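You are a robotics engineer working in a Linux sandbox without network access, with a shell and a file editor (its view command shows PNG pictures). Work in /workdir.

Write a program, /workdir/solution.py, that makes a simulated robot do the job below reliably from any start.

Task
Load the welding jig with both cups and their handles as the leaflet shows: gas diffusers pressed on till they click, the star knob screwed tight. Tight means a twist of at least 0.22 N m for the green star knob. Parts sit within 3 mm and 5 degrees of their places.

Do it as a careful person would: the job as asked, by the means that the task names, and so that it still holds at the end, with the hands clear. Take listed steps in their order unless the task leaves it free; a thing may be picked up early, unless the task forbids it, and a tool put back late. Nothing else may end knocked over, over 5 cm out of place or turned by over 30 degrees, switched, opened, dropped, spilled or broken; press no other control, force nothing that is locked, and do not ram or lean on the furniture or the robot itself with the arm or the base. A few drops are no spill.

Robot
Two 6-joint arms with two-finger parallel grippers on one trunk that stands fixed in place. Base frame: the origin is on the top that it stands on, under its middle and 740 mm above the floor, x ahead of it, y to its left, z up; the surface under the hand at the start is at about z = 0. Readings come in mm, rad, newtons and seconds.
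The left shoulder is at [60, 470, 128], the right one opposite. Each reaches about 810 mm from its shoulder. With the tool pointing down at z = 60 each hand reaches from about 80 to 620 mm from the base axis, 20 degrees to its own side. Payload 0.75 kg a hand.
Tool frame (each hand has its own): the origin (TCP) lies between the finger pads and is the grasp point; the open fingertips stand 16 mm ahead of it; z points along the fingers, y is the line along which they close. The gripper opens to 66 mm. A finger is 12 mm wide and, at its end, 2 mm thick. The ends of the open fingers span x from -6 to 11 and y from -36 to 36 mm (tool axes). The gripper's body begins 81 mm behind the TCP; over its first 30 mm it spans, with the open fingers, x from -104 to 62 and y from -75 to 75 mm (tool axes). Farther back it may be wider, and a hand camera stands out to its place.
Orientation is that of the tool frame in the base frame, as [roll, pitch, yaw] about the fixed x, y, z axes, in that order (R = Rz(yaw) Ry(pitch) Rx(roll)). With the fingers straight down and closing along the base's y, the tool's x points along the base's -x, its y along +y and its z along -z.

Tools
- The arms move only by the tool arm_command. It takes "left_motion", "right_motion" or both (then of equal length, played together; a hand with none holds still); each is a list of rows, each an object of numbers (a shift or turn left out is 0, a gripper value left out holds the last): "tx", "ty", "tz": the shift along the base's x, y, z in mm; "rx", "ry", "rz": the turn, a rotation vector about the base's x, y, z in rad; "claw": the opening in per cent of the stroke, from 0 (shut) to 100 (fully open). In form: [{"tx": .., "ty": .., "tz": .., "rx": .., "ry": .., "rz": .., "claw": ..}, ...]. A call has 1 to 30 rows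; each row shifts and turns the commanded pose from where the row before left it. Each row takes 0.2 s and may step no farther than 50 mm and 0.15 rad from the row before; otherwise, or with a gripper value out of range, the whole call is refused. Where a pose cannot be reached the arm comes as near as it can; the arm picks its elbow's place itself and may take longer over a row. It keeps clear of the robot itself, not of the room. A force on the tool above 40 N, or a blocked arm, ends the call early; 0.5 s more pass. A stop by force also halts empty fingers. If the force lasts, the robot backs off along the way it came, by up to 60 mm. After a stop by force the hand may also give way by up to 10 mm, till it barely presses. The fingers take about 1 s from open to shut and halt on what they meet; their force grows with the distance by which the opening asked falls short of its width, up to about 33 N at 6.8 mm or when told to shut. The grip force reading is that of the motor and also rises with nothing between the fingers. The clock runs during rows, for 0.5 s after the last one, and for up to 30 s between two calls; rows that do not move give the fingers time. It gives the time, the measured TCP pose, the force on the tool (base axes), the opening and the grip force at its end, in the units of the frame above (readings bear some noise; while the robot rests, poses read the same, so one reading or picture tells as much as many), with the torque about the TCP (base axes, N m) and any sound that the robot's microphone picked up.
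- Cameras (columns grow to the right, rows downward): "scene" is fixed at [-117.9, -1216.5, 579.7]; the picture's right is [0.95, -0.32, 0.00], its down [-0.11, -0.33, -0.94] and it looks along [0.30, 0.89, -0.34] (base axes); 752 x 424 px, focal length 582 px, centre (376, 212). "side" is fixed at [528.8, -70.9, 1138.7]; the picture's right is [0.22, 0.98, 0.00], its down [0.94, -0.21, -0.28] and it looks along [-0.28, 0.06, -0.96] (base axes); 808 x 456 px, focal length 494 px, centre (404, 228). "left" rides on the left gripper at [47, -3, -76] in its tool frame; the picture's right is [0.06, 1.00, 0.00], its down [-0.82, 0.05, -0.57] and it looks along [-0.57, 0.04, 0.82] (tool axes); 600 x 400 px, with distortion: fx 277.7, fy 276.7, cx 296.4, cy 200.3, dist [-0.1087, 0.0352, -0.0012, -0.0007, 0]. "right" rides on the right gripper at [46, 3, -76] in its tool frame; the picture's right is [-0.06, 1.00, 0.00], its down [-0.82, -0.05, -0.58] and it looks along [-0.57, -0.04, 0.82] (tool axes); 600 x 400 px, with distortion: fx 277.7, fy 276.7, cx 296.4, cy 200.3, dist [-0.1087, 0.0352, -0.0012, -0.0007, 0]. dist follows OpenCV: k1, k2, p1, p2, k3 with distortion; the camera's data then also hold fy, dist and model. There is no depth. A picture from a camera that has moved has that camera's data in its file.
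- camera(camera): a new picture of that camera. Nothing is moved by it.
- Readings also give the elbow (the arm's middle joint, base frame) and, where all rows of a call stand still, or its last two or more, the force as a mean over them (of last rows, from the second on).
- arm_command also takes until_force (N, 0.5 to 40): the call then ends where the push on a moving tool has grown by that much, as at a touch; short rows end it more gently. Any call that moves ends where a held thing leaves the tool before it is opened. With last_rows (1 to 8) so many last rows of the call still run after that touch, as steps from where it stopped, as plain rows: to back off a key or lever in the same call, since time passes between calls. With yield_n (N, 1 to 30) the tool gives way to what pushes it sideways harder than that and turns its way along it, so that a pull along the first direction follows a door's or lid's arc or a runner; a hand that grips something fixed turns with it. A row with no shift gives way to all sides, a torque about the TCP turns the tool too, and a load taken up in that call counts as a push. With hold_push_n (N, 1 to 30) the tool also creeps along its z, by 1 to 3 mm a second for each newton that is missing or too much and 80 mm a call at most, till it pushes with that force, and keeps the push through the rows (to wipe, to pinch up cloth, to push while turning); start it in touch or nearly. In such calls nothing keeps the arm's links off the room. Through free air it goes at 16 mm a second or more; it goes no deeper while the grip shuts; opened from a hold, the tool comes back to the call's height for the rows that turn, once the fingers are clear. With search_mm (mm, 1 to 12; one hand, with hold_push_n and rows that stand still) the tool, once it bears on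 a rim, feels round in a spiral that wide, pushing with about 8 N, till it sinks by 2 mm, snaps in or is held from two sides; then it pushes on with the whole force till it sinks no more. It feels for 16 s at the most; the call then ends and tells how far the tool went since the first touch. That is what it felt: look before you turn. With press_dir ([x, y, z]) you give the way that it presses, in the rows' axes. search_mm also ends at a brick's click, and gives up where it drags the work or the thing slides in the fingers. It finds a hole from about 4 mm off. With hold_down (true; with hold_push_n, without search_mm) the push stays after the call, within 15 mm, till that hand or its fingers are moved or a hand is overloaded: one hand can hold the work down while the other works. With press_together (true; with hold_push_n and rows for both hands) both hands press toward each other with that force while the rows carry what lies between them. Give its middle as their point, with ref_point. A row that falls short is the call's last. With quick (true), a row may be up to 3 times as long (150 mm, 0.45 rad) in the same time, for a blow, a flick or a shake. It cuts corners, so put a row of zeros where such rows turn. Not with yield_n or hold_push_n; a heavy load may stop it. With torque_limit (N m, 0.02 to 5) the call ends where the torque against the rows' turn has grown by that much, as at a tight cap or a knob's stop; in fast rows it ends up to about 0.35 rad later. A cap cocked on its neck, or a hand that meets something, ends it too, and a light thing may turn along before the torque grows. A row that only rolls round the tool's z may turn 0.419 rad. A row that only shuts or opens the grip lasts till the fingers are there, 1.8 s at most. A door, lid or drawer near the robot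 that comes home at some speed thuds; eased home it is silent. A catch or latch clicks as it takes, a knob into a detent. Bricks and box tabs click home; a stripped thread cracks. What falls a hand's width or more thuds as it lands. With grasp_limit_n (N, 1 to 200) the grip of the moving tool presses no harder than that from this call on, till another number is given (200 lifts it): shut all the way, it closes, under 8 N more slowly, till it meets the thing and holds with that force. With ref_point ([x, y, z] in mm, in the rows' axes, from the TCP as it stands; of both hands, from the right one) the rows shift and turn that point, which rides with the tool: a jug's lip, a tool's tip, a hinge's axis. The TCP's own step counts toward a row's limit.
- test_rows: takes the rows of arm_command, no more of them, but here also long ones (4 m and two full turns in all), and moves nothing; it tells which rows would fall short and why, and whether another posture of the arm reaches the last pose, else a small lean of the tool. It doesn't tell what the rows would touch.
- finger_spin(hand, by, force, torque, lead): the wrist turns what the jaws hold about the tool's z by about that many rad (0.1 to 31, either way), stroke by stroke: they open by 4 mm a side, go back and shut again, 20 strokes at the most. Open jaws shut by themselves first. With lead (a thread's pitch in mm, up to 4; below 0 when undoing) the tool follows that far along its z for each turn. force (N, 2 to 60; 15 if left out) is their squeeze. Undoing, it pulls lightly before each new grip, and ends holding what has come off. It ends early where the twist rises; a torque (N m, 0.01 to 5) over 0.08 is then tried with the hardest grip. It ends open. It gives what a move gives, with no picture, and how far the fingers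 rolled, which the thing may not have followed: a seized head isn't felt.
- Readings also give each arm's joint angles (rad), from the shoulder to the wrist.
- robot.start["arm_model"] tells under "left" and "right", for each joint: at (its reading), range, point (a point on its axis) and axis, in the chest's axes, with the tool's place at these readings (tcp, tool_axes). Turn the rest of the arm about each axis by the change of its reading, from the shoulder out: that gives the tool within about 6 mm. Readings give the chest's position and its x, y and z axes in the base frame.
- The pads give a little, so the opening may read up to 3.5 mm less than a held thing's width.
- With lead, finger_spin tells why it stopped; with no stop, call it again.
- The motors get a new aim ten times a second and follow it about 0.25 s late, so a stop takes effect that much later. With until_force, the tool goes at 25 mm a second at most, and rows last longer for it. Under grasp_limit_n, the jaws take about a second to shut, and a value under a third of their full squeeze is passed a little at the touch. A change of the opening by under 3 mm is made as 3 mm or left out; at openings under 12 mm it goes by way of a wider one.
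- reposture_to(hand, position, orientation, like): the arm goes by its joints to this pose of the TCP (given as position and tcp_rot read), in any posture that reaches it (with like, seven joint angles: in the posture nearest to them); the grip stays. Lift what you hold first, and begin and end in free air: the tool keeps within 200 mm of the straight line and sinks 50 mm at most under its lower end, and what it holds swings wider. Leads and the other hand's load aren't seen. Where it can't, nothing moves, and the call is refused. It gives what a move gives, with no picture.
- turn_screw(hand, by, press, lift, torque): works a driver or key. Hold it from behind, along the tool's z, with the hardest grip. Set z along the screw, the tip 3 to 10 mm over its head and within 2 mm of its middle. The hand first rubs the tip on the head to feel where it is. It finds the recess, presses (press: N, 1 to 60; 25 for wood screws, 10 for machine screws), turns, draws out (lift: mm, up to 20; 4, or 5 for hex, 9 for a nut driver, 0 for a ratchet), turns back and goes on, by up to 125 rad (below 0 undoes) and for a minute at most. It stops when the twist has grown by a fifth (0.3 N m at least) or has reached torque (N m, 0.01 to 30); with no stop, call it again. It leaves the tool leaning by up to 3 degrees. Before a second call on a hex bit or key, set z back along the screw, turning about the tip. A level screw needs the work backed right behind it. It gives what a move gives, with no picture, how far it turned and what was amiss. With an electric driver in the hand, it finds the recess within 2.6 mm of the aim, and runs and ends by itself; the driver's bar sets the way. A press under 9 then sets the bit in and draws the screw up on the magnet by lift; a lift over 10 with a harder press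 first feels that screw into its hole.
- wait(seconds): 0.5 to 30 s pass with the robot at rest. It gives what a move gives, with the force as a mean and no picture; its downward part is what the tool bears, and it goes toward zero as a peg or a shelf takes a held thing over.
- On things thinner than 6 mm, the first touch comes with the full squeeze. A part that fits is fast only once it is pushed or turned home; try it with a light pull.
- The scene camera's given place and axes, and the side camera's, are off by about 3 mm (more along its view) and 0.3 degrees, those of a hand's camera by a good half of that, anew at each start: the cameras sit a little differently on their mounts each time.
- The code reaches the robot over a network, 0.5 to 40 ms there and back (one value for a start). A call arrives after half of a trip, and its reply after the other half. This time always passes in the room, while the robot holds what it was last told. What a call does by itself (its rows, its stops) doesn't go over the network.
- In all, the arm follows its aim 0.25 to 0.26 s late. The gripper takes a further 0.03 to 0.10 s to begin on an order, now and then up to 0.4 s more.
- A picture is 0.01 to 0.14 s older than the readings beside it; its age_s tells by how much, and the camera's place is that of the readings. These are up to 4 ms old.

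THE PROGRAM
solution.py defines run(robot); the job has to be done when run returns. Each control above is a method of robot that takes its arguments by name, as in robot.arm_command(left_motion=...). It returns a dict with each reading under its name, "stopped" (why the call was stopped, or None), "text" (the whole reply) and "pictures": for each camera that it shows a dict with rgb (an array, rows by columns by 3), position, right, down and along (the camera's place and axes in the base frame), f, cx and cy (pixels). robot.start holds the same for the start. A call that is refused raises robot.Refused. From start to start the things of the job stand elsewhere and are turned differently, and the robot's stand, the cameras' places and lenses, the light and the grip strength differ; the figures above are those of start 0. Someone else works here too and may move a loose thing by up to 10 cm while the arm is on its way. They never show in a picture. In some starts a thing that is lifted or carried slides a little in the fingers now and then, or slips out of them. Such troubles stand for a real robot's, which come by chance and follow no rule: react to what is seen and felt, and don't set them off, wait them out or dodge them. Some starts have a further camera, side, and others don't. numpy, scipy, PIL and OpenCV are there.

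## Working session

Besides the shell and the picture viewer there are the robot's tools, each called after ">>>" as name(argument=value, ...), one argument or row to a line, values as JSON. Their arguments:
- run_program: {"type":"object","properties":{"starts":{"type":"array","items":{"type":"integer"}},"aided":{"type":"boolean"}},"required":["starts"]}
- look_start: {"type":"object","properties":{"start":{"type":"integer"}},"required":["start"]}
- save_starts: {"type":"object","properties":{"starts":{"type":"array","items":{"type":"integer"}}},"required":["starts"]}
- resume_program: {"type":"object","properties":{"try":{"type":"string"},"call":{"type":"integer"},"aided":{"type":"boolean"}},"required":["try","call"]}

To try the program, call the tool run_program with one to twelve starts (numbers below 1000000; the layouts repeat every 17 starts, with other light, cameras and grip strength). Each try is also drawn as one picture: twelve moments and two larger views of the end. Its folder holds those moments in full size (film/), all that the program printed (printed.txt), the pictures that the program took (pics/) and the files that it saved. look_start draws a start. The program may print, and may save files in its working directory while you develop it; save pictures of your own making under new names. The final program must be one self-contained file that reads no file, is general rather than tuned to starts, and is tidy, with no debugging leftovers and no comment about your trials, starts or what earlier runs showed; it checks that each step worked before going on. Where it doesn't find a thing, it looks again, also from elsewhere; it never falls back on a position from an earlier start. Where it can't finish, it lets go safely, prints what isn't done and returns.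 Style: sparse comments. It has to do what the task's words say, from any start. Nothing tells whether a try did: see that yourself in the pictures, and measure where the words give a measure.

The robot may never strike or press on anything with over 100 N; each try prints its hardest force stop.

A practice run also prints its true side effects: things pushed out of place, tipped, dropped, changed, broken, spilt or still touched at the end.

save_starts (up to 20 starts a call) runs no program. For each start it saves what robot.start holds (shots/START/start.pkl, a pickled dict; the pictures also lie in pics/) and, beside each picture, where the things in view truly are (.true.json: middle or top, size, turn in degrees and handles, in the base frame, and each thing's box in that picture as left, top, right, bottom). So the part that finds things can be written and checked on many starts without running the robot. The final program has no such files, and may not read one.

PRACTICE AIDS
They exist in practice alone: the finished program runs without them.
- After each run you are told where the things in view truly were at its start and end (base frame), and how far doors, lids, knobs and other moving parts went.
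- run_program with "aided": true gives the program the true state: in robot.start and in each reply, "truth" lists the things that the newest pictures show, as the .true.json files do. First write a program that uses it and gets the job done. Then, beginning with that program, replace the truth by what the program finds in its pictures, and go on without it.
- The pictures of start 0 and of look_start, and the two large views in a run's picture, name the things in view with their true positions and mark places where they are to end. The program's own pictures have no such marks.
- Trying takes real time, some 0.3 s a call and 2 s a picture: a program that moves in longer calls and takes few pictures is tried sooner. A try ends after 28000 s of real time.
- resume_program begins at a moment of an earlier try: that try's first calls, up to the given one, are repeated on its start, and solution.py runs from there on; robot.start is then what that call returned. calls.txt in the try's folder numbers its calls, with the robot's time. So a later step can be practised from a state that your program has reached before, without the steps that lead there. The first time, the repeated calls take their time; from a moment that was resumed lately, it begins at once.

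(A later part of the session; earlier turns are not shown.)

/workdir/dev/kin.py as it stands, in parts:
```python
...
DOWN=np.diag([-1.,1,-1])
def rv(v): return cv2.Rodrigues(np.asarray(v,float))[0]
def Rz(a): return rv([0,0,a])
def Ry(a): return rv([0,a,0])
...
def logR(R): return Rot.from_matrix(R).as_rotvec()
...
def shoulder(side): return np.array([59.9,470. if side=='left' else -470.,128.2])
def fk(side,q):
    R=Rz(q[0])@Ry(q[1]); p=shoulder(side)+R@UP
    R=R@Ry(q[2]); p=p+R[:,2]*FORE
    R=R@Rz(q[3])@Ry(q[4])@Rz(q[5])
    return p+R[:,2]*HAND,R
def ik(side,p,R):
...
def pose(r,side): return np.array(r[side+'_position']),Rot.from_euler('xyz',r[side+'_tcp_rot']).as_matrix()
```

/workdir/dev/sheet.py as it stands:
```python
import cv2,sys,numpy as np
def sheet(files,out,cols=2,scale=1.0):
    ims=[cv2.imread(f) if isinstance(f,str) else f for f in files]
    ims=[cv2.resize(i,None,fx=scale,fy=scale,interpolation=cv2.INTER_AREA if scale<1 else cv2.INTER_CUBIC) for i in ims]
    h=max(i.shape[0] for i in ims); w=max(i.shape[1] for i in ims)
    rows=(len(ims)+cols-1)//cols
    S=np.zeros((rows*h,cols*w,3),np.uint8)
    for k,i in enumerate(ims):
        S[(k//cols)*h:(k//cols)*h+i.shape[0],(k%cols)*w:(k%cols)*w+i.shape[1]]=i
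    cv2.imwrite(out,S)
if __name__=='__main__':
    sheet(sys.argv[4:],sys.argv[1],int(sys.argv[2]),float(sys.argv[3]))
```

```bash
cd /workdir; python3 - <<'E'
import sys; sys.path.insert(0,'dev')
from kin import *
from sheet import sheet
np.set_printoptions(precision=4,suppress=True,linewidth=200)
out=[]
for side in ('left','right'):
    P=[];M=[];I=[]
    for s in range(17):
        d=pickle.load(open(f'shots/{s}/start.pkl','rb'))
        p,R=pose(d,side); c=d['pictures'][side]
        P.append(R.T@(c['position']-p)); M.append(logR(R.T@np.c_[c['right'],c['down'],c['along']])); I.append(c['rgb'][...,::-1])
    print(side,np.mean(P,0),np.std(P,0),np.mean(M,0),np.std(M,0))
    out.append(np.mean(I,0).astype(np.uint8))
    if side=='left':
        sheet([i[120:170,175:225] for i in I[:12]]+[i[130:180,380:430] for i in I[:12]],'/tmp/b.png',12,2)
sheet(out,'/tmp/a.png',2,1)
sheet(['/tmp/a.png'],'/tmp/a.png',1,1)
a=cv2.imread('/tmp/a.png');b=cv2.imread('/tmp/b.png');cv2.imwrite('/tmp/a.png',np.vstack([a,b]))
E
```

```text
left [ 46.5283  -2.797  -77.3036] [0.4755 0.5223 0.1841] [-0.4898 -0.4616  1.4596] [0.0011 0.0008 0.0012]
right [ 46.5795   2.7762 -75.931 ] [0.4055 0.4555 0.1483] [-0.4689 -0.4983  1.5746] [0.0009 0.0013 0.0012]
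```

View /tmp/a.png

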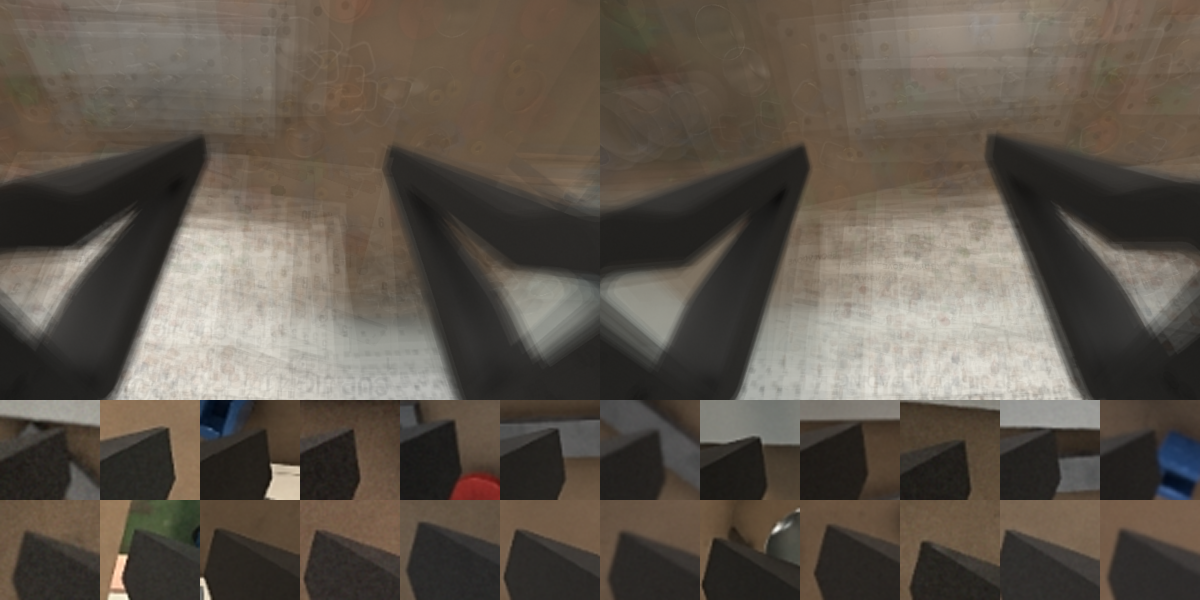

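```bash
cd /workdir; cat dev/kin.py > dev/base1.py; cat >> dev/base1.py <<'E'
class Log:
    def __init__(s,robot):
        s.r=robot; s.start=robot.start; s.Refused=robot.Refused; s.log=[('start',{},s.slim(robot.start))]
    def slim(s,r):
        d={k:v for k,v in r.items() if k!='pictures'}
        d['pictures']={c:{k:v for k,v in p.items() if k!='rgb'} for c,p in r.get('pictures',{}).items()}
        return d
    def __getattr__(s,name):
        def call(**kw):
            t=time.time(); r=getattr(s.r,name)(**kw); d=s.slim(r); d['wall']=time.time()-t; s.log.append((name,kw,d)); return r
        return call
    def save(s): pickle.dump(s.log,open('log.pkl','wb'))
def extra(r):
    return [l for l in r['text'].split('\n') if not l.startswith(('clock','left_','right_','chest','left joints allow','right joints allow'))]
class Arm:
    def __init__(s,robot,side):
        s.r=robot; s.side=side; s.last=robot.start
        s.p,s.R=s.pose()
    def pose(s): return pose(s.last,s.side)
    def go(s,p,R=None,claw=None,step=40,still=0,**kw):
        R=s.R if R is None else R
        assert ik(s.side,p,R) is not None,p
        p=np.array(p,float); d=p-s.p; w=logR(R@s.R.T)
        n=int(max(1,np.ceil(np.linalg.norm(d)/step),np.ceil(np.linalg.norm(w)/0.14)))
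        rows=[dict(zip(('tx','ty','tz','rx','ry','rz'),map(float,np.r_[d,w]/n))) for _ in range(n)]+[{'tx':0.0} for _ in range(still)]
        if claw is not None: rows[0]['claw']=claw
        for i in range(0,len(rows),30):
            s.last=s.r.arm_command(**{s.side+'_motion':rows[i:i+30]},**kw)
            if s.last['stopped']: print('STOP',s.last['stopped']); raise RuntimeError
            ex=extra(s.last)
            if ex and 'mean' not in ex[0]: print('  TEXT',ex)
            if 'out of reach' in s.last['text']: raise RuntimeError
        s.p,s.R=p,R
        return s.last
    def exact(s,p,R):
        s.go(np.array(p)+[0,0,10],R)
        q,Q=s.pose(); s.go(s.p+p-q,R@Q.T@s.R,still=2)
    def heading(s,p):
        d=np.array(p[:2])-shoulder(s.side)[:2]; return np.arctan2(d[1],d[0])
def run(robot):
    r=Log(robot)
    try: work(r)
    finally: r.save()
E
cat dev/base1.py > solution.py; cat >> solution.py <<'E'
def work(robot):
    A={s:Arm(robot,s) for s in('right','left')}
    rng=np.random.default_rng(0)
    A['left'].go([300,400,280])
    parts={'right':[(439,-176,24),(361,-269,25),(462,-286,12),(497,-354,32),(357,-357,50),(288,-368,62)],
           'left':[(447,11,22),(462,143,45),(265,147,20),(285,236,62),(392,301,12),(478,313,32),(215,385,53),(162,162,18)]}
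    for side,sg in (('right',-1),('left',1)):
        a=A[side]
        for k in range(16):
            p=np.array([290,-20,0.])+[rng.uniform(-40,40),sg*rng.uniform(-20,100),rng.uniform(175,240)]
            yaw=[0,0,.5,1,1.57,1.57,2.2,2.6,2,1.4,.8,0,-.5,-.5,0,0.3][k]*-sg
            p[:2]-=np.array([np.cos(yaw),np.sin(yaw)])*10
            a.exact(p,Rz(yaw)@Ry(rng.uniform(-.05,.15))@DOWN)
            robot.camera(camera=side)
        for x,y,h in parts[side]:
            hd=a.heading((x,y))
            a.go([x,y,190],Rz(hd)@DOWN)
            for dy in (-1.3,0,1.3):
                R=Rz(hd+dy)@DOWN
                a.exact(np.array([x,y,h+42])-R[:,0]*10,R)
                robot.camera(camera=side)
            a.go([x,y,190],Rz(hd)@DOWN)
        a.go([300,400*sg,280],DOWN)
E
```

```text
(no output)
```

>>> run_program(
  starts=[0],
  aided=true,
)

```text
start 0: the program crashed; ended at 136 s after 119 calls; force stops 0; side effects: none; picture: runs/005_start0/film.png
truly, at the start (base frame, mm): copper nest middle [162.0, 162.0, 9.0], turned 32.0 degrees; blue handle block middle [462.0, 143.0, 23.0], turned 159.0 degrees; small steel cup middle [285.0, 236.0, 31.0], turned 16.0 degrees; small cup handle middle [392.0, 301.0, 6.0], turned 47.0 degrees; red pressure disc middle [478.0, 313.0, 16.0], turned -73.0 degrees; copper nest middle [361.0, -269.0, 9.0], turned 174.0 degrees; blue handle block middle [357.0, -357.0, 23.0], turned -50.0 degrees; small steel cup middle [288.0, -368.0, 31.0], turned 104.0 degrees; small cup handle middle [462.0, -286.0, 6.0], turned -111.0 degrees; red pressure disc middle [497.0, -354.0, 16.0], turned 99.0 degrees; grey clamp bar middle [447.0, 11.0, 6.0], turned -135.0 degrees; brass collar middle [265.0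, 147.0, 6.0], turned -109.0 degrees; gas diffuser middle [215.0, 385.0, 27.0], turned -49.0 degrees; gas diffuser middle [169.0, -290.0, 27.0], turned -10.0 degrees; green star knob middle [439.0, -176.0, 12.0], turned 177.0 degrees; leaflet middle [653.0, -69.0, 133.0], turned -88.0 degrees
truly, at the end (base frame, mm): copper nest middle [162.0, 162.0, 9.0], turned 32.0 degrees; blue handle block middle [462.0, 143.0, 23.0], turned 159.0 degrees; small steel cup middle [285.0, 236.0, 31.0], turned 16.0 degrees; small cup handle middle [392.0, 301.0, 6.0], turned 47.0 degrees; red pressure disc middle [478.0, 313.0, 16.0], turned -73.0 degrees; copper nest middle [361.0, -269.0, 9.0], turned 174.0 degrees; blue handle block middle [357.0, -357.0, 23.0], turned -50.0 degrees; small steel cup middle [288.0, -368.0, 31.0], turned 104.0 degrees; small cup handle middle [462.0, -286.0, 6.0], turned -111.0 degrees; red pressure disc middle [497.0, -354.0, 16.0], turned 99.0 degrees; grey clamp bar middle [447.0, 11.0, 6.0], turned -135.0 degrees; brass collar middle [265.0, 147.0, 6.0], turned -109.0 degrees; gas diffuser middle [215.0, 385.0, 27.0], turned -49.0 degrees; gas diffuser middle [169.0, -290.0, 27.0], turned -10.0 degrees; green star knob middle [418.0, -242.0, 12.0], turned 179.0 degrees; leaflet middle [653.0, -69.0, 133.0], turned -88.0 degrees
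Traceback (most recent call last):
  File "solution.py", line 67, in run
    try: work(r)
         ~~~~^^^
  File "solution.py", line 81, in work
    a.exact(p,Rz(yaw)@Ry(rng.uniform(-.05,.15))@DOWN)
    ~~~~~~~^^^^^^^^^^^^^^^^^^^^^^^^^^^^^^^^^^^^^^^^^^
  File "solution.py", line 61, in exact
    s.go(np.array(p)+[0,0,10],R)
    ~~~~^^^^^^^^^^^^^^^^^^^^^^^^
  File "solution.py", line 47, in go
    assert ik(s.side,p,R) is not None,p
           ^^^^^^^^^^^^^^^^^^^^^^^^^^
AssertionError: [269.20881346 -27.34056645 225.89202985]
```

```bash
cd /workdir; python3 - <<'E'
import sys,glob,cv2,pickle,numpy as np
sys.path.insert(0,'dev')
from sheet import sheet
fs=sorted(f for f in glob.glob('runs/005_start0/pics/*.png') if '000_' not in f)
sheet([fs[i] for i in (0,2,4,6,7,12)],'/tmp/a.png',3,1.0)
sheet([cv2.imread(f)[0:240,170:430] for f in fs[16:]],'/tmp/b.png',6,1.2)
L=pickle.load(open('runs/005_start0/log.pkl','rb'))
print(np.mean([l[2]['wall'] for l in L if l[0]=='camera']),np.mean([l[2]['wall'] for l in L if l[0]=='arm_command']))
print(L[3][2]['text']); print(L[3][2].keys())
E
```

```text
0.973354114804949 1.0413049828438532
clock: 4.6
left_position: [300.7, 401.1, 282.9]
left_tcp_rot: [3.137, -0.016, 3.138]
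left_ft_force: [4.1, -1.3, 3.2]
left_mean force: [4.13, -0.94, 3.09]
left_torque: [0.07, 0.15, 0.04]
left_finger_gap: 66.0
left_gripper_force: 0.1
left_joint angles: [0.279, -0.333, 0.0, 1.731, -0.002, 1.761, 0.276]
left_elbow: [20.0, 481.8, 431.1]
right_position: [292.2, -29.7, 181.7]
right_tcp_rot: [3.129, 0.055, 3.135]
right_ft_force: [-0.1, 0.3, 1.3]
right_mean force: [-0.21, -0.85, 1.55]
right_torque: [-0.09, 0.17, 0.0]
right_finger_gap: 66.0
right_gripper_force: 0.0
right_joint angles: [1.103, 0.478, 0.0, 1.044, -0.044, 1.583, 1.107]
right_elbow: [145.9, -298.9, 367.1]
right joints allow a turn about the tool's z of: [1.92, -4.014]
chest position: [-0.1, -0.0, 128.2]
chest axes: [[1.0, 0.0, 0.0], [0.0, 1.0, 0.0], [0.0, 0.0, 1.0]]
dict_keys(['stopped', 'text', 'clock', 'left_position', 'left_tcp_rot', 'left_ft_force', 'left_mean force', 'left_torque', 'left_finger_gap', 'left_gripper_force', 'left_joint angles', 'left_elbow', 'right_position', 'right_tcp_rot', 'right_ft_force', 'right_mean force', 'right_torque', 'right_finger_gap', 'right_gripper_force', 'right_joint angles', 'right_elbow', "right joints allow a turn about the tool's z of", 'chest position', 'chest axes', 'truth', 'pictures', 'wall'])
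```

View /tmp/a.png

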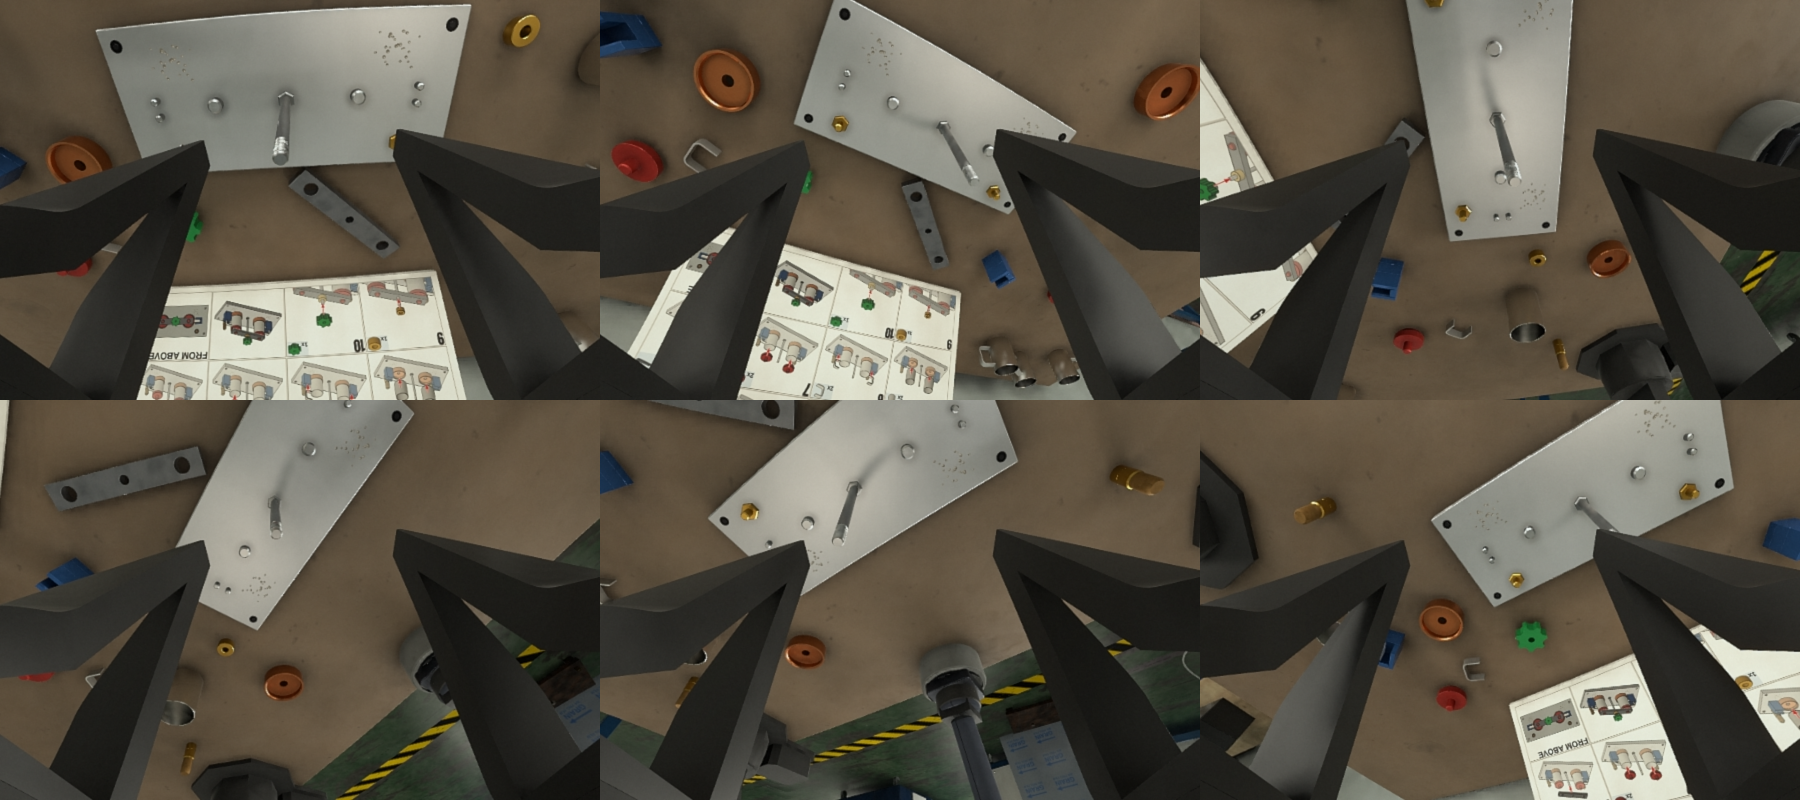

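View /tmp/b.png

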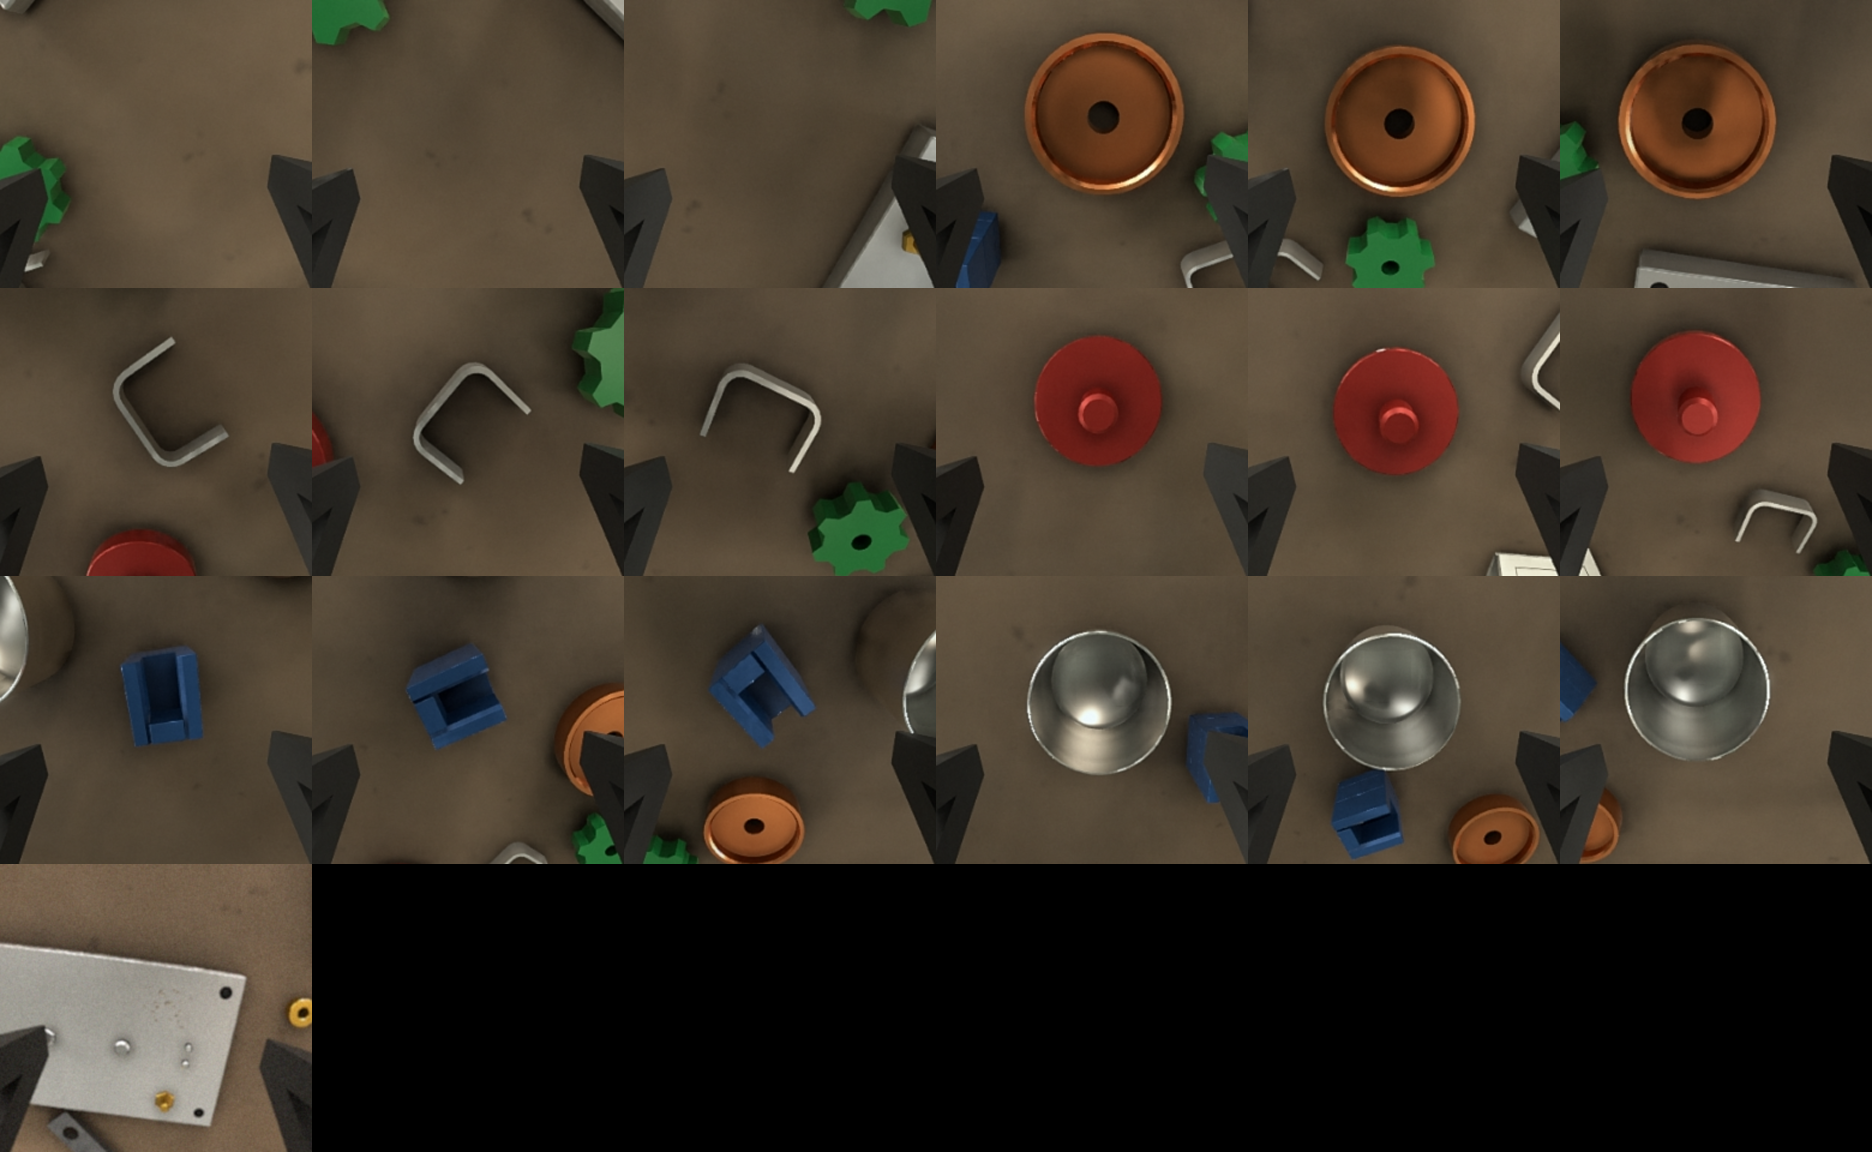

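```bash
cd /workdir; cat > dev/fric.py <<'E'
import sys; sys.path.insert(0,'dev')
from kin import *
np.set_printoptions(precision=1,suppress=True,linewidth=200)
def cmds(path):
    L=pickle.load(open(path,'rb'))
    C={s:list(pose(L[0][2],s)) for s in('left','right')}
    out=[]
    for name,kw,r in L[1:]:
        if name!='arm_command': continue
        for s in C:
            if s+'_motion' in kw:
                tr=[]
                for row in kw[s+'_motion']:
                    C[s][0]=C[s][0]+[row.get(k,0) for k in('tx','ty','tz')]
                    C[s][1]=rv([row.get(k,0) for k in('rx','ry','rz')])@C[s][1]
                    tr.append(ik(s,*C[s]))
                out.append((s,np.array(tr),ik(s,*pose(r,s)),r))
    return out
if __name__=='__main__':
    prev=None
    for s,tr,q,r in cmds(sys.argv[1])[:75]:
        if s!='right': continue
        if prev is not None: print(np.round(q[1:3],2),'dq',((q-prev)*1000).round().astype(int),'e',(q-tr[-1])*1000)
        prev=q
E
python3 dev/fric.py runs/005_start0/log.pkl | awk 'NR<=14 || (NR>=33 && NR<=60)'
```

```text
[0.5 1.1] dq [  2  14  -5  -1 -32  13] e [ -0.2 -14.4  13.2  -2.5  -4.4   2.6]
[0.3 1.2] dq [-165 -151  121  117  126 -156] e [ -0.8  17.4  -2.1  -5.3 -11.5   3.9]
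[0.3 1.2] dq [  0 -19  37   6  -6  -5] e [-1.2 19.  -5.  -4.3  5.9  5.3]
[0.2 1.3] dq [  72 -113  100  -93  -83 -426] e [ -5.4  20.4 -11.6   9.9  10.2   6.6]
[0.2 1.4] dq [  4 -24  51  -7 -44 -15] e [-6.9 18.9 -9.1 12.9 10.4 -2.8]
[0.7 0.4] dq [  44  568 -931   32  404 -437] e [-7.4  0.3 10.5 11.5  3.5  3.6]
[0.7 0.5] dq [  6 -18  95  -9 -75  -4] e [-8.7 29.9 -7.6 14.1  8.6  1.7]
[0.5 1. ] dq [ -71 -254  500   -2 -179 -636] e [ -5.2  35.9 -26.4  18.2  30.1   2.2]
[0.4 1.1] dq [  0 -42  71 -16 -69  -5] e [-10.3  32.  -19.4  20.3  26.4  -2.2]
[0.6 0.8] dq [ 177  130 -321    1  247  171] e [-5.2 -3.3 13.5 17.   0.6 -2. ]
[0.6 0.8] dq [  1   5  13 -16 -27   1] e [ -9.1  12.4 -19.9  17.8  19.2  -5.3]
[0.6 0.6] dq [ -85   39 -161  -95  136 -752] e [ -5.5  30.2 -48.1  15.7  45.    1.1]
[0.6 0.7] dq [  0 -28 115  -8 -95   0] e [-11.   48.6 -44.   20.7  40.5  -6.9]
[0.4 1. ] dq [ -87 -143  261  110 -147 -437] e [ -2.7  51.7 -52.    3.5  53.2   6.1]
[0.5 1.4] dq [  -6   43  285  -21 -358 1274] e [  3.6 -16.9  12.7  -5.2 -10.5  -1.7]
[0.5 1.4] dq [ -4  30  10   5 -18   7] e [  3.4 -14.9  19.1  -5.1 -11.9   3.4]
[0.5 1.4] dq [    9     5   -45    16    42 -1291] e [-11.1  -6.8  19.4  16.2  -3.5  -5.6]
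[0.5 1.3] dq [ 10  16  -5 -10 -16  -4] e [-12.4  -8.   16.5  22.3   4.4 -14.8]
[0.5 1.3] dq [   11     0     2     9    43 -1277] e [-10.5  34.1 -25.8  14.9  40.3  -6.5]
[0.5 1.4] dq [ 11 -20  41 -12 -66   1] e [ -9.8  36.3 -27.2  19.2  42.1 -13.1]
[0.5 1.1] dq [ -26  -54 -289   12  375 1276] e [-5.2 23.9  6.3 15.3  4.9 -9.4]
[0.  1.7] dq [ -72 -422  570    0 -167    7] e [ -5.9  19.1 -14.2  15.7  11.1  -2.6]
[0.1 1.9] dq [ -19   80  265  -19 -376 1271] e [  1.5 -21.4   9.   -3.   -2.6  -4.9]
[0.2 1.9] dq [ -1  43   1  -1 -24  12] e [  2.5 -16.5   4.5  -7.1   1.8   2.4]
[0.2 1.9] dq [    9     0   -25    21    39 -1294] e [-16.2   0.3  14.1  17.4   3.7 -13.2]
[0.2 1.9] dq [ 16   2  -1 -13 -31   1] e [-15.7 -12.7  10.9  22.5   7.5 -25.5]
[0.2 1.9] dq [    9    -1     0    14    50 -1276] e [-16.9  22.7 -16.2  18.3  31.  -14.4]
[0.1 1.9] dq [ 19  -7  28 -20 -55   8] e [-15.6  22.3 -20.   18.2  39.  -22.9]
[0.  1.7] dq [ -39 -126 -239   17  385 1257] e [-11.   10.   15.6  15.2  -1.3 -22.9]
[0.3 1.3] dq [-160  256 -368    4   98   10] e [-11.7  -6.1  14.4  19.5   1.9 -12.7]
[0.4 1.6] dq [ -12   94  273  -21 -388 1287] e [ -1.6 -16.   13.5  -1.8  -9.   -4.2]
[0.4 1.6] dq [ -1  28   7  -1 -23  10] e [ -3.9 -17.3  20.4  -4.5 -13.6   1.5]
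[0.4 1.6] dq [    8     0   -34    22    43 -1298] e [-15.9  -9.9  22.8  19.   -2.7 -14.6]
[0.4 1.6] dq [ 17  21  -8 -19 -22   6] e [-14.1 -12.7  23.1  19.9  -0.7 -22.9]
[0.4 1.6] dq [    7    -1     6    16    38 -1279] e [-13.5  32.1 -16.   16.1  27.   -8.3]
[0.4 1.6] dq [ 16 -17  24 -19 -41   4] e [-11.5  32.8 -22.   14.9  41.7 -13.8]
[0.3 1.3] dq [ -35  -99 -262   20  387 1270] e [-10.8  19.5  19.7  17.2  -3.9 -12.9]
[0.3 1.3] dq [-171   11  -56   -2   19    1] e [-12.1  -6.5  18.9  15.5  -3.2 -11.6]
[0.4 1.5] dq [ -12   68  238  -17 -321 1288] e [ -2.6 -11.8  10.8  -1.6  -4.2  -2.1]
[0.4 1.5] dq [  0  20  10   0 -29   1] e [ -4.9 -15.   15.1  -3.6  -9.7  -2.6]
[0.4 1.5] dq [    9     5   -32    16    39 -1286] e [-14.5  -9.8  26.2  14.3  -9.3  -8.3]
[0.4 1.5] dq [ 10  20  -8  -5 -14  -1] e [-18.4 -11.   27.6  23.6  -4.7 -17.5]
```

```bash
cd /workdir; cat > dev/fric2.py <<'E'
import sys; sys.path.insert(0,'dev')
from kin import *
from scipy.optimize import least_squares
np.set_printoptions(precision=1,suppress=True,linewidth=200)
L=pickle.load(open(sys.argv[1],'rb')); s='right'
p0,R0=pose(L[0][2],s); P=np.zeros(3); D=np.eye(3); rec=[]
def jac(s,q):
    p,R=fk(s,q); J=np.zeros((6,6))
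    for j in range(6):
        d=np.zeros(6); d[j]=1e-5; a,b=fk(s,q+d); J[:,j]=np.r_[(a-p)/1000,logR(b@R.T)]/1e-5
    return J
for name,kw,r in L[1:]:
    if name=='arm_command' and s+'_motion' in kw:
        for row in kw[s+'_motion']:
            P=P+[row.get(k,0) for k in('tx','ty','tz')]; D=rv([row.get(k,0) for k in('rx','ry','rz')])@D
        q=ik(s,*pose(r,s)); F=np.r_[r.get(s+'_mean force',r[s+'_ft_force']),r[s+'_torque']]
        rec.append((P,D,q,jac(s,q).T@F))
Q=np.array([r[2] for r in rec]); T=np.array([r[3] for r in rec])
def E(x): return np.array([q-ik(s,p0+x[:3]+P,D@rv(x[3:]/1000)@R0) for P,D,q,t in rec])*1000
def feats(j):
    f=[T[:,j]]
    if j==1: f+=[np.sin(Q[:,1]+.196),np.sin(Q[:,1]+Q[:,2])]
    if j==2: f+=[np.sin(Q[:,1]+Q[:,2])]
    return np.array(f).T
def res(x,show=False):
    e=E(x); out=[]
    for j in range(6):
        A=feats(j); c=np.linalg.lstsq(A,e[:,j],rcond=None)[0]; out.append(e[:,j]-A@c)
        if show: print(j,c,out[-1].std())
    return np.concatenate(out)
x=least_squares(res,np.zeros(6)).x; print(x,p0+x[:3],logR(rv(x[3:]/1000)@R0@DOWN.T)*1000); res(x,True)
e=E(x)
for i in list(range(1,14))+list(range(34,56)): print(np.round(Q[i,1:3],2),((Q[i]-Q[i-1])*1000).round().astype(int),e[i],T[i]*10)
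E
python3 dev/fric2.py runs/005_start0/log.pkl
```

```text
[ -0.5  -1.9   6.6  17.2 -10.    0.1] [ 264.5 -116.2  296.9] [ 4.5 -3.1  5.7]
0 [3.] 4.290540686342031
1 [-2.2  8.4 17.7] 12.709102759414801
2 [5.  6.4] 6.9727620196802205
3 [4.2] 2.8246826149594453
4 [-1.8] 6.64757904284374
5 [29.2] 6.079906350169502
[0.5 1.1] [  2  14  -5  -1 -32  13] [-0.   9.8 -4.8 -1.1  9.3  3.1] [-1.  -6.6 -1.6  0.6  3.2 -0. ]
[0.3 1.2] [-165 -151  121  117  126 -156] [ 1.6 37.4 -9.  -7.1 -4.8  5. ] [  2.1  -3.2 -25.8   1.5 -21.3   0.4]
[0.3 1.2] [  0 -19  37   6  -6  -5] [  1.3  39.  -11.8  -6.3  12.2   6.5] [ -1.   -2.5 -26.3  -0.3 -18.7  -0.1]
[0.2 1.3] [  72 -113  100  -93  -83 -426] [  0.8  37.5 -13.1  -0.4  12.   12.8] [ -0.5  -3.2 -26.6  -0.  -17.9   0.2]
[0.2 1.4] [  4 -24  51  -7 -44 -15] [ -0.6  36.2 -10.6   2.3  12.    4. ] [ -1.   -0.6 -24.   -0.7 -16.8  -0. ]
[0.7 0.4] [  44  568 -931   32  404 -437] [-0.2 15.8  5.  -6.5  4.5  3.6] [ 2.7 10.1 18.5  0.4 19.5  0.3]
[0.7 0.5] [  6 -18  95  -9 -75  -4] [ -1.6  45.4 -12.7  -3.5   9.4   3.4] [ -3.2  -9.8 -27.4  -1.2 -29.2   0.3]
[0.5 1. ] [ -71 -254  500   -2 -179 -636] [  4.3  40.2 -10.9  -1.5   9.5   9.3] [  7.8  -5.7 -29.9   3.9 -23.3   0.1]
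[0.4 1.1] [  0 -42  71 -16 -69  -5] [-0.6 36.7 -4.3  0.4  5.9  6.7] [  0.2  -4.4 -28.2   0.5 -21.5   0.2]
[0.6 0.8] [ 177  130 -321    1  247  171] [  3.1   0.3  30.7  -3.1 -17.5   0.1] [-3.4 12.7 27.8 -1.9 20.9  0.2]
[0.6 0.8] [  1   5  13 -16 -27   1] [-0.8 17.3 -4.8 -2.   2.2 -2. ] [  0.4 -11.  -13.9   0.1  -6.8  -0.6]
[0.6 0.6] [ -85   39 -161  -95  136 -752] [ 2.   9.9 12.1  1.1 -5.2  7.4] [ 1.1 10.9 20.   1.6 16.5 -0.1]
[0.6 0.7] [  0 -28 115  -8 -95   0] [-3.5 34.8  4.   5.6 -3.8  0.5] [  2.9  -7.8 -29.3  -0.3 -26.4  -0.2]
[0.5 1.4] [ -4  30  10   5 -18   7] [ 3.8 10.5 -0.8 -0.1  1.8  2.3] [ 0.1 -8.6 -2.1  0.1  1.  -0.6]
[0.5 1.4] [    9     5   -45    16    42 -1291] [-1.8 11.9 10.5 -1.7 -3.5  8.6] [ 2.   8.3 25.7  0.6 14.9 -0.2]
[0.5 1.3] [ 10  16  -5 -10 -16  -4] [-3.2 11.1  6.8  4.2  5.  -0. ] [-1.3  3.9 20.5  0.3 15.4  0.2]
[0.5 1.3] [   11     0     2     9    43 -1277] [-2.1 36.8 -7.6 -0.1  5.6  5.8] [ 3.3  6.6 -4.4  1.4 -7.8 -0. ]
[0.5 1.4] [ 11 -20  41 -12 -66   1] [-1.4 39.7 -9.3  3.2  7.3  0.9] [ -0.7  -1.4 -26.2   0.  -18.5  -0.3]
[0.5 1.1] [ -26  -54 -289   12  375 1276] [ 4.3 37.3  7.  -2.   0.8 -0.7] [-0.4 13.3  8.  -0.2 -1.3 -0.1]
[0.  1.7] [ -72 -422  570    0 -167    7] [ 7.1 32.9 -8.7 -1.7  1.7 12.3] [  1.8  -3.7 -24.    0.8 -13.7  -0.2]
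[0.1 1.9] [ -19   80  265  -19 -376 1271] [ 2.5  4.2 -1.1  2.3  1.1 -6.3] [  0.8 -10.2  -8.2   1.1   0.8   0.5]
[0.2 1.9] [ -1  43   1  -1 -24  12] [ 3.4  9.7 -6.9 -1.7  6.2  0.7] [-0.3 -8.2 -8.1 -0.4 -0.1 -0.1]
[0.2 1.9] [    9     0   -25    21    39 -1294] [-3.6 20.4 11.  -1.9 -3.4  8.2] [-0.7  6.1  4.9 -0.1  0.1  0.3]
[0.2 1.9] [ 16   2  -1 -13 -31   1] [-3.2  7.8  7.2  2.5  1.  -3. ] [-1.9 -1.7  6.6 -0.1  6.7  0.3]
[0.2 1.9] [    9    -1     0    14    50 -1276] [-5.6 29.2 -0.4  2.2 -4.9  4.1] [ -2.2   3.8 -14.1  -0.9 -12.8   0.2]
[0.1 1.9] [ 19  -7  28 -20 -55   8] [-4.1 29.7 -4.6  0.5  3.  -2.2] [ -0.6   0.1 -21.3  -0.  -12.5   0.1]
[0.  1.7] [ -39 -126 -239   17  385 1257] [  2.   23.8  21.1  -2.1 -10.7  -7.9] [ 1.2 12.1  8.2 -0.1 -3.2 -0.1]
[0.3 1.3] [-160  256 -368    4   98   10] [-0.6  6.3 18.3  2.3 -4.4 -1.2] [-0.9 11.3 24.4 -0.1 12.2 -0. ]
[0.4 1.6] [ -12   94  273  -21 -388 1287] [-0.4  8.1 -1.3  3.3  0.9 -4.9] [  2.7  -9.9 -10.6   1.4  -1.9   0.2]
[0.4 1.6] [ -1  28   7  -1 -23  10] [-2.7  7.2  4.6  0.8 -3.1  0.5] [ 0.7 -8.6 -3.   0.6  0.8  0. ]
[0.4 1.6] [    8     0   -34    22    43 -1298] [-5.   8.5 16.7  0.4 -5.2  3.3] [ 2.7  7.5 25.6 -0.1 13.9 -0.4]
[0.4 1.6] [ 17  21  -8 -19 -22   6] [-3.4  6.1 16.   1.  -2.2 -4.4] [ 0.1  2.6 16.9  0.5 12.5 -0.1]
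[0.4 1.6] [    7    -1     6    16    38 -1279] [-3.8 36.3  1.2  0.6 -7.9  7.2] [  1.   -4.3 -25.3   0.4 -16.7   0.1]
[0.4 1.6] [ 16 -17  24 -19 -41   4] [-1.6 37.5 -4.9 -1.8  6.5  3.5] [  0.7  -0.5 -24.7   0.  -15.9  -0.2]
[0.3 1.3] [ -35  -99 -262   20  387 1270] [  0.3  31.8  23.6  -0.  -10.2  -1.3] [-1.1 11.9  7.7 -1.1 -1.6 -0.1]
```

```bash
cd /workdir; cat dev/base1.py > solution.py; cat >> solution.py <<'E'
def absolute(a,p,R):
    a.last=a.r.reposture_to(hand=a.side,position=[float(v) for v in p],orientation=[float(v) for v in Rot.from_matrix(R).as_euler('xyz')])
    a.p,a.R=np.array(p,float),R
    print(extra(a.last),a.last['clock'],a.pose()[0]-p)
def work(robot):
    A={s:Arm(robot,s) for s in('right','left')}
    rng=np.random.default_rng(0)
    l=A['left']; a=A['right']
    absolute(l,[300,400,280],DOWN)
    tri=lambda t:np.abs((t%1)*4-2)-1
    amp=np.array([20,40,40,25,30,25])/1000
    for n,(arm,p,R) in enumerate([(a,[285,-75,170],DOWN),(a,[330,-150,90],Rz(1.2)@DOWN),(a,[220,-380,160],Rz(.5)@DOWN),(l,[285,45,170],DOWN)]):
        arm.go([p[0],p[1],200],R)
        absolute(arm,p,R); q0=ik(arm.side,p,R)
        for k in range(36):
            q=q0+amp*np.array([tri(k/T+.25) for T in (17,24,20,15,13,11)])
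            arm.go(*fk(arm.side,q),still=1)
            if n in(0,3): robot.camera(camera=arm.side)
            if k%12==5:
                robot.wait(seconds=.5); robot.wait(seconds=3)
        arm.go([p[0],p[1],200],R)
    a=l
    for x,y,h in [(447,11,22),(462,143,45),(265,147,20),(392,301,12),(215,385,53)]:
        hd=a.heading((x,y))
        a.go([x,y,130],Rz(hd)@DOWN)
        for dy in (-1.3,0,1.3):
            R=Rz(hd+dy)@DOWN
            a.exact(np.array([x,y,h+32])+R[:,0]*10,R)
            robot.camera(camera='left')
        a.go([x,y,130],Rz(hd)@DOWN)
    a.go([300,300,250],DOWN)
    r=A['right']
    a.go([300,130,250],Rz(-1.57)@Ry(-1.0)@DOWN)
    r.go([300,-200,250],DOWN)
    for yaw in (0,1.57,2.8):
        r.go([300,-50,250],Rz(yaw)@DOWN,still=2)
        robot.camera(camera='left')
E
```

```text
(no output)
```

>>> run_program(
  starts=[0],
  aided=true,
)

```text
start 0: the program crashed; ended at 205 s after 253 calls; force stops 0; side effects: none; picture: runs/006_start0/film.png
truly, at the start (base frame, mm): copper nest middle [162.0, 162.0, 9.0], turned 32.0 degrees; blue handle block middle [462.0, 143.0, 23.0], turned 159.0 degrees; small steel cup middle [285.0, 236.0, 31.0], turned 16.0 degrees; small cup handle middle [392.0, 301.0, 6.0], turned 47.0 degrees; red pressure disc middle [478.0, 313.0, 16.0], turned -73.0 degrees; copper nest middle [361.0, -269.0, 9.0], turned 174.0 degrees; blue handle block middle [357.0, -357.0, 23.0], turned -50.0 degrees; small steel cup middle [288.0, -368.0, 31.0], turned 104.0 degrees; small cup handle middle [462.0, -286.0, 6.0], turned -111.0 degrees; red pressure disc middle [497.0, -354.0, 16.0], turned 99.0 degrees; grey clamp bar middle [447.0, 11.0, 6.0], turned -135.0 degrees; brass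 collar middle [265.0, 147.0, 6.0], turned -109.0 degrees; gas diffuser middle [215.0, 385.0, 27.0], turned -49.0 degrees; gas diffuser middle [169.0, -290.0, 27.0], turned -10.0 degrees; green star knob middle [439.0, -176.0, 12.0], turned 177.0 degrees; leaflet middle [653.0, -69.0, 133.0], turned -88.0 degrees
truly, at the end (base frame, mm): copper nest middle [162.0, 162.0, 9.0], turned 32.0 degrees; blue handle block middle [462.0, 143.0, 23.0], turned 159.0 degrees; small steel cup middle [285.0, 236.0, 31.0], turned 16.0 degrees; small cup handle middle [392.0, 301.0, 6.0], turned 47.0 degrees; red pressure disc middle [478.0, 313.0, 16.0], turned -73.0 degrees; copper nest middle [361.0, -269.0, 9.0], turned 174.0 degrees; blue handle block middle [357.0, -357.0, 23.0], turned -50.0 degrees; small steel cup middle [288.0, -368.0, 31.0], turned 104.0 degrees; small cup handle middle [462.0, -286.0, 6.0], turned -111.0 degrees; red pressure disc middle [497.0, -354.0, 16.0], turned 99.0 degrees; grey clamp bar middle [447.0, 11.0, 6.0], turned -135.0 degrees; brass collar middle [265.0, 147.0, 6.0], turned -109.0 degrees; gas diffuser middle [215.0, 385.0, 27.0], turned -49.0 degrees; gas diffuser middle [169.0, -290.0, 27.0], turned -10.0 degrees; green star knob middle [439.0, -176.0, 12.0], turned 177.0 degrees; leaflet middle [653.0, -69.0, 133.0], turned -88.0 degrees
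[] 1.6 [ 1.  -0.8 -3.5]
[] 3.6 [ 0.6 -1.2 -1.9]
[] 55.3 [-0.6 -0.2 -0.8]
[] 105.9 [-1.   0.2  0.8]
[] 156.8 [ 0.5  0.5 -2.1]
Traceback (most recent call last):
  File "solution.py", line 67, in run
    try: work(r)
         ~~~~^^^
  File "solution.py", line 93, in work
    a.go([x,y,130],Rz(hd)@DOWN)
    ~~~~^^^^^^^^^^^^^^^^^^^^^^^
  File "solution.py", line 47, in go
    assert ik(s.side,p,R) is not None,p
           ^^^^^^^^^^^^^^^^^^^^^^^^^^
AssertionError: [447, 11, 130]
```

```bash
cd /workdir; cat > dev/plot.py <<'E'
import numpy as np, cv2
def plots(panels,out,cols=3,w=330,h=230):
    ims=[]
    for title,series in panels:
        im=np.full((h,w,3),255,np.uint8)
        X=np.concatenate([s[0] for s in series]); Y=np.concatenate([s[1] for s in series])
        x0,x1,y0,y1=X.min(),X.max()+1e-9,Y.min(),Y.max()+1e-9
        for k,s in enumerate(series):
            c=[(200,0,0),(0,0,220),(0,150,0),(0,140,200),(150,0,150),(0,0,0)][k%6]
            P=np.c_[35+(np.array(s[0])-x0)/(x1-x0)*(w-45),h-18-(np.array(s[1])-y0)/(y1-y0)*(h-36)].astype(np.int32)
            if len(s)<3: cv2.polylines(im,[P],False,c,1,cv2.LINE_AA)
            for p in P: cv2.circle(im,tuple(map(int,p)),2,c,-1)
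        for t,p in((title,(60,12)),(f'{y1:.3g}',(0,22)),(f'{y0:.3g}',(0,h-18)),(f'{x0:.3g}',(30,h-3)),(f'{x1:.3g}',(w-40,h-3))): cv2.putText(im,t,p,0,.38,(0,0,0),1,cv2.LINE_AA)
        ims.append(im)
    from sheet import sheet
    sheet(ims,out,cols,1)
E
cat > dev/fric3.py <<'E'
import sys; sys.path.insert(0,'dev')
from kin import *
from plot import plots
np.set_printoptions(precision=1,suppress=True,linewidth=200)
L=pickle.load(open('runs/006_start0/log.pkl','rb'))
segs=[];C=None
for name,kw,r in L[1:]:
    if name=='reposture_to':
        s=kw['hand']; C=[np.array(kw['position']),Rot.from_euler('xyz',kw['orientation']).as_matrix()]; segs.append([(ik(s,*C),ik(s,*pose(r,s)))])
    elif name=='arm_command' and s+'_motion' in kw and len(segs[-1])<37:
        for row in kw[s+'_motion']:
            C[0]=C[0]+[row.get(k,0) for k in('tx','ty','tz')]; C[1]=rv([row.get(k,0) for k in('rx','ry','rz')])@C[1]
        segs[-1].append((ik(s,*C),ik(s,*pose(r,s))))
    elif name=='wait': print('creep',kw,(ik(s,*pose(r,s))-segs[-1][-1][1])*1000)
P=[]
for g in segs[1:]:
    c=np.array([a for a,b in g]); q=np.array([b for a,b in g])
    for j in range(6): P.append((f'j{j} q={c[0,j]:.2f}',[((c[:,j]-c[0,j])*1000,(q[:,j]-c[:,j])*1000)]))
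plots(P,'/tmp/a.png',6,260,200)
E
python3 dev/fric3.py | head -12
```

```text
creep {'seconds': 0.5} [-0.3 -0.2 -1.3  0.5  0.7 -0.4]
creep {'seconds': 3} [-0.2 -2.3 -3.4 -0.1  2.1 -1.4]
creep {'seconds': 0.5} [ 0.8  0.  -0.4 -1.7 -0.6  1. ]
creep {'seconds': 3} [-0.3  0.6 -1.4  0.6 -2.3 -0.3]
creep {'seconds': 0.5} [ 0.1 -0.5  0.8 -0.  -0.3  0.1]
creep {'seconds': 3} [ 0.  -3.   3.6  1.  -2.3 -0.1]
creep {'seconds': 0.5} [-0.4 -2.2  0.2 -1.3 -0.5  1.1]
creep {'seconds': 3} [ 0.1 -2.  -4.  -0.9  2.5  0.5]
creep {'seconds': 0.5} [-0.2  0.9 -1.7 -0.   0.9 -0.2]
creep {'seconds': 3} [-0.2  1.8 -4.3 -1.3  0.   0.3]
creep {'seconds': 0.5} [ 0.1 -1.1  0.9 -0.   0.2  0.1]
creep {'seconds': 3} [ 1.2 -2.8  2.7 -2.1 -0.6  2. ]
```

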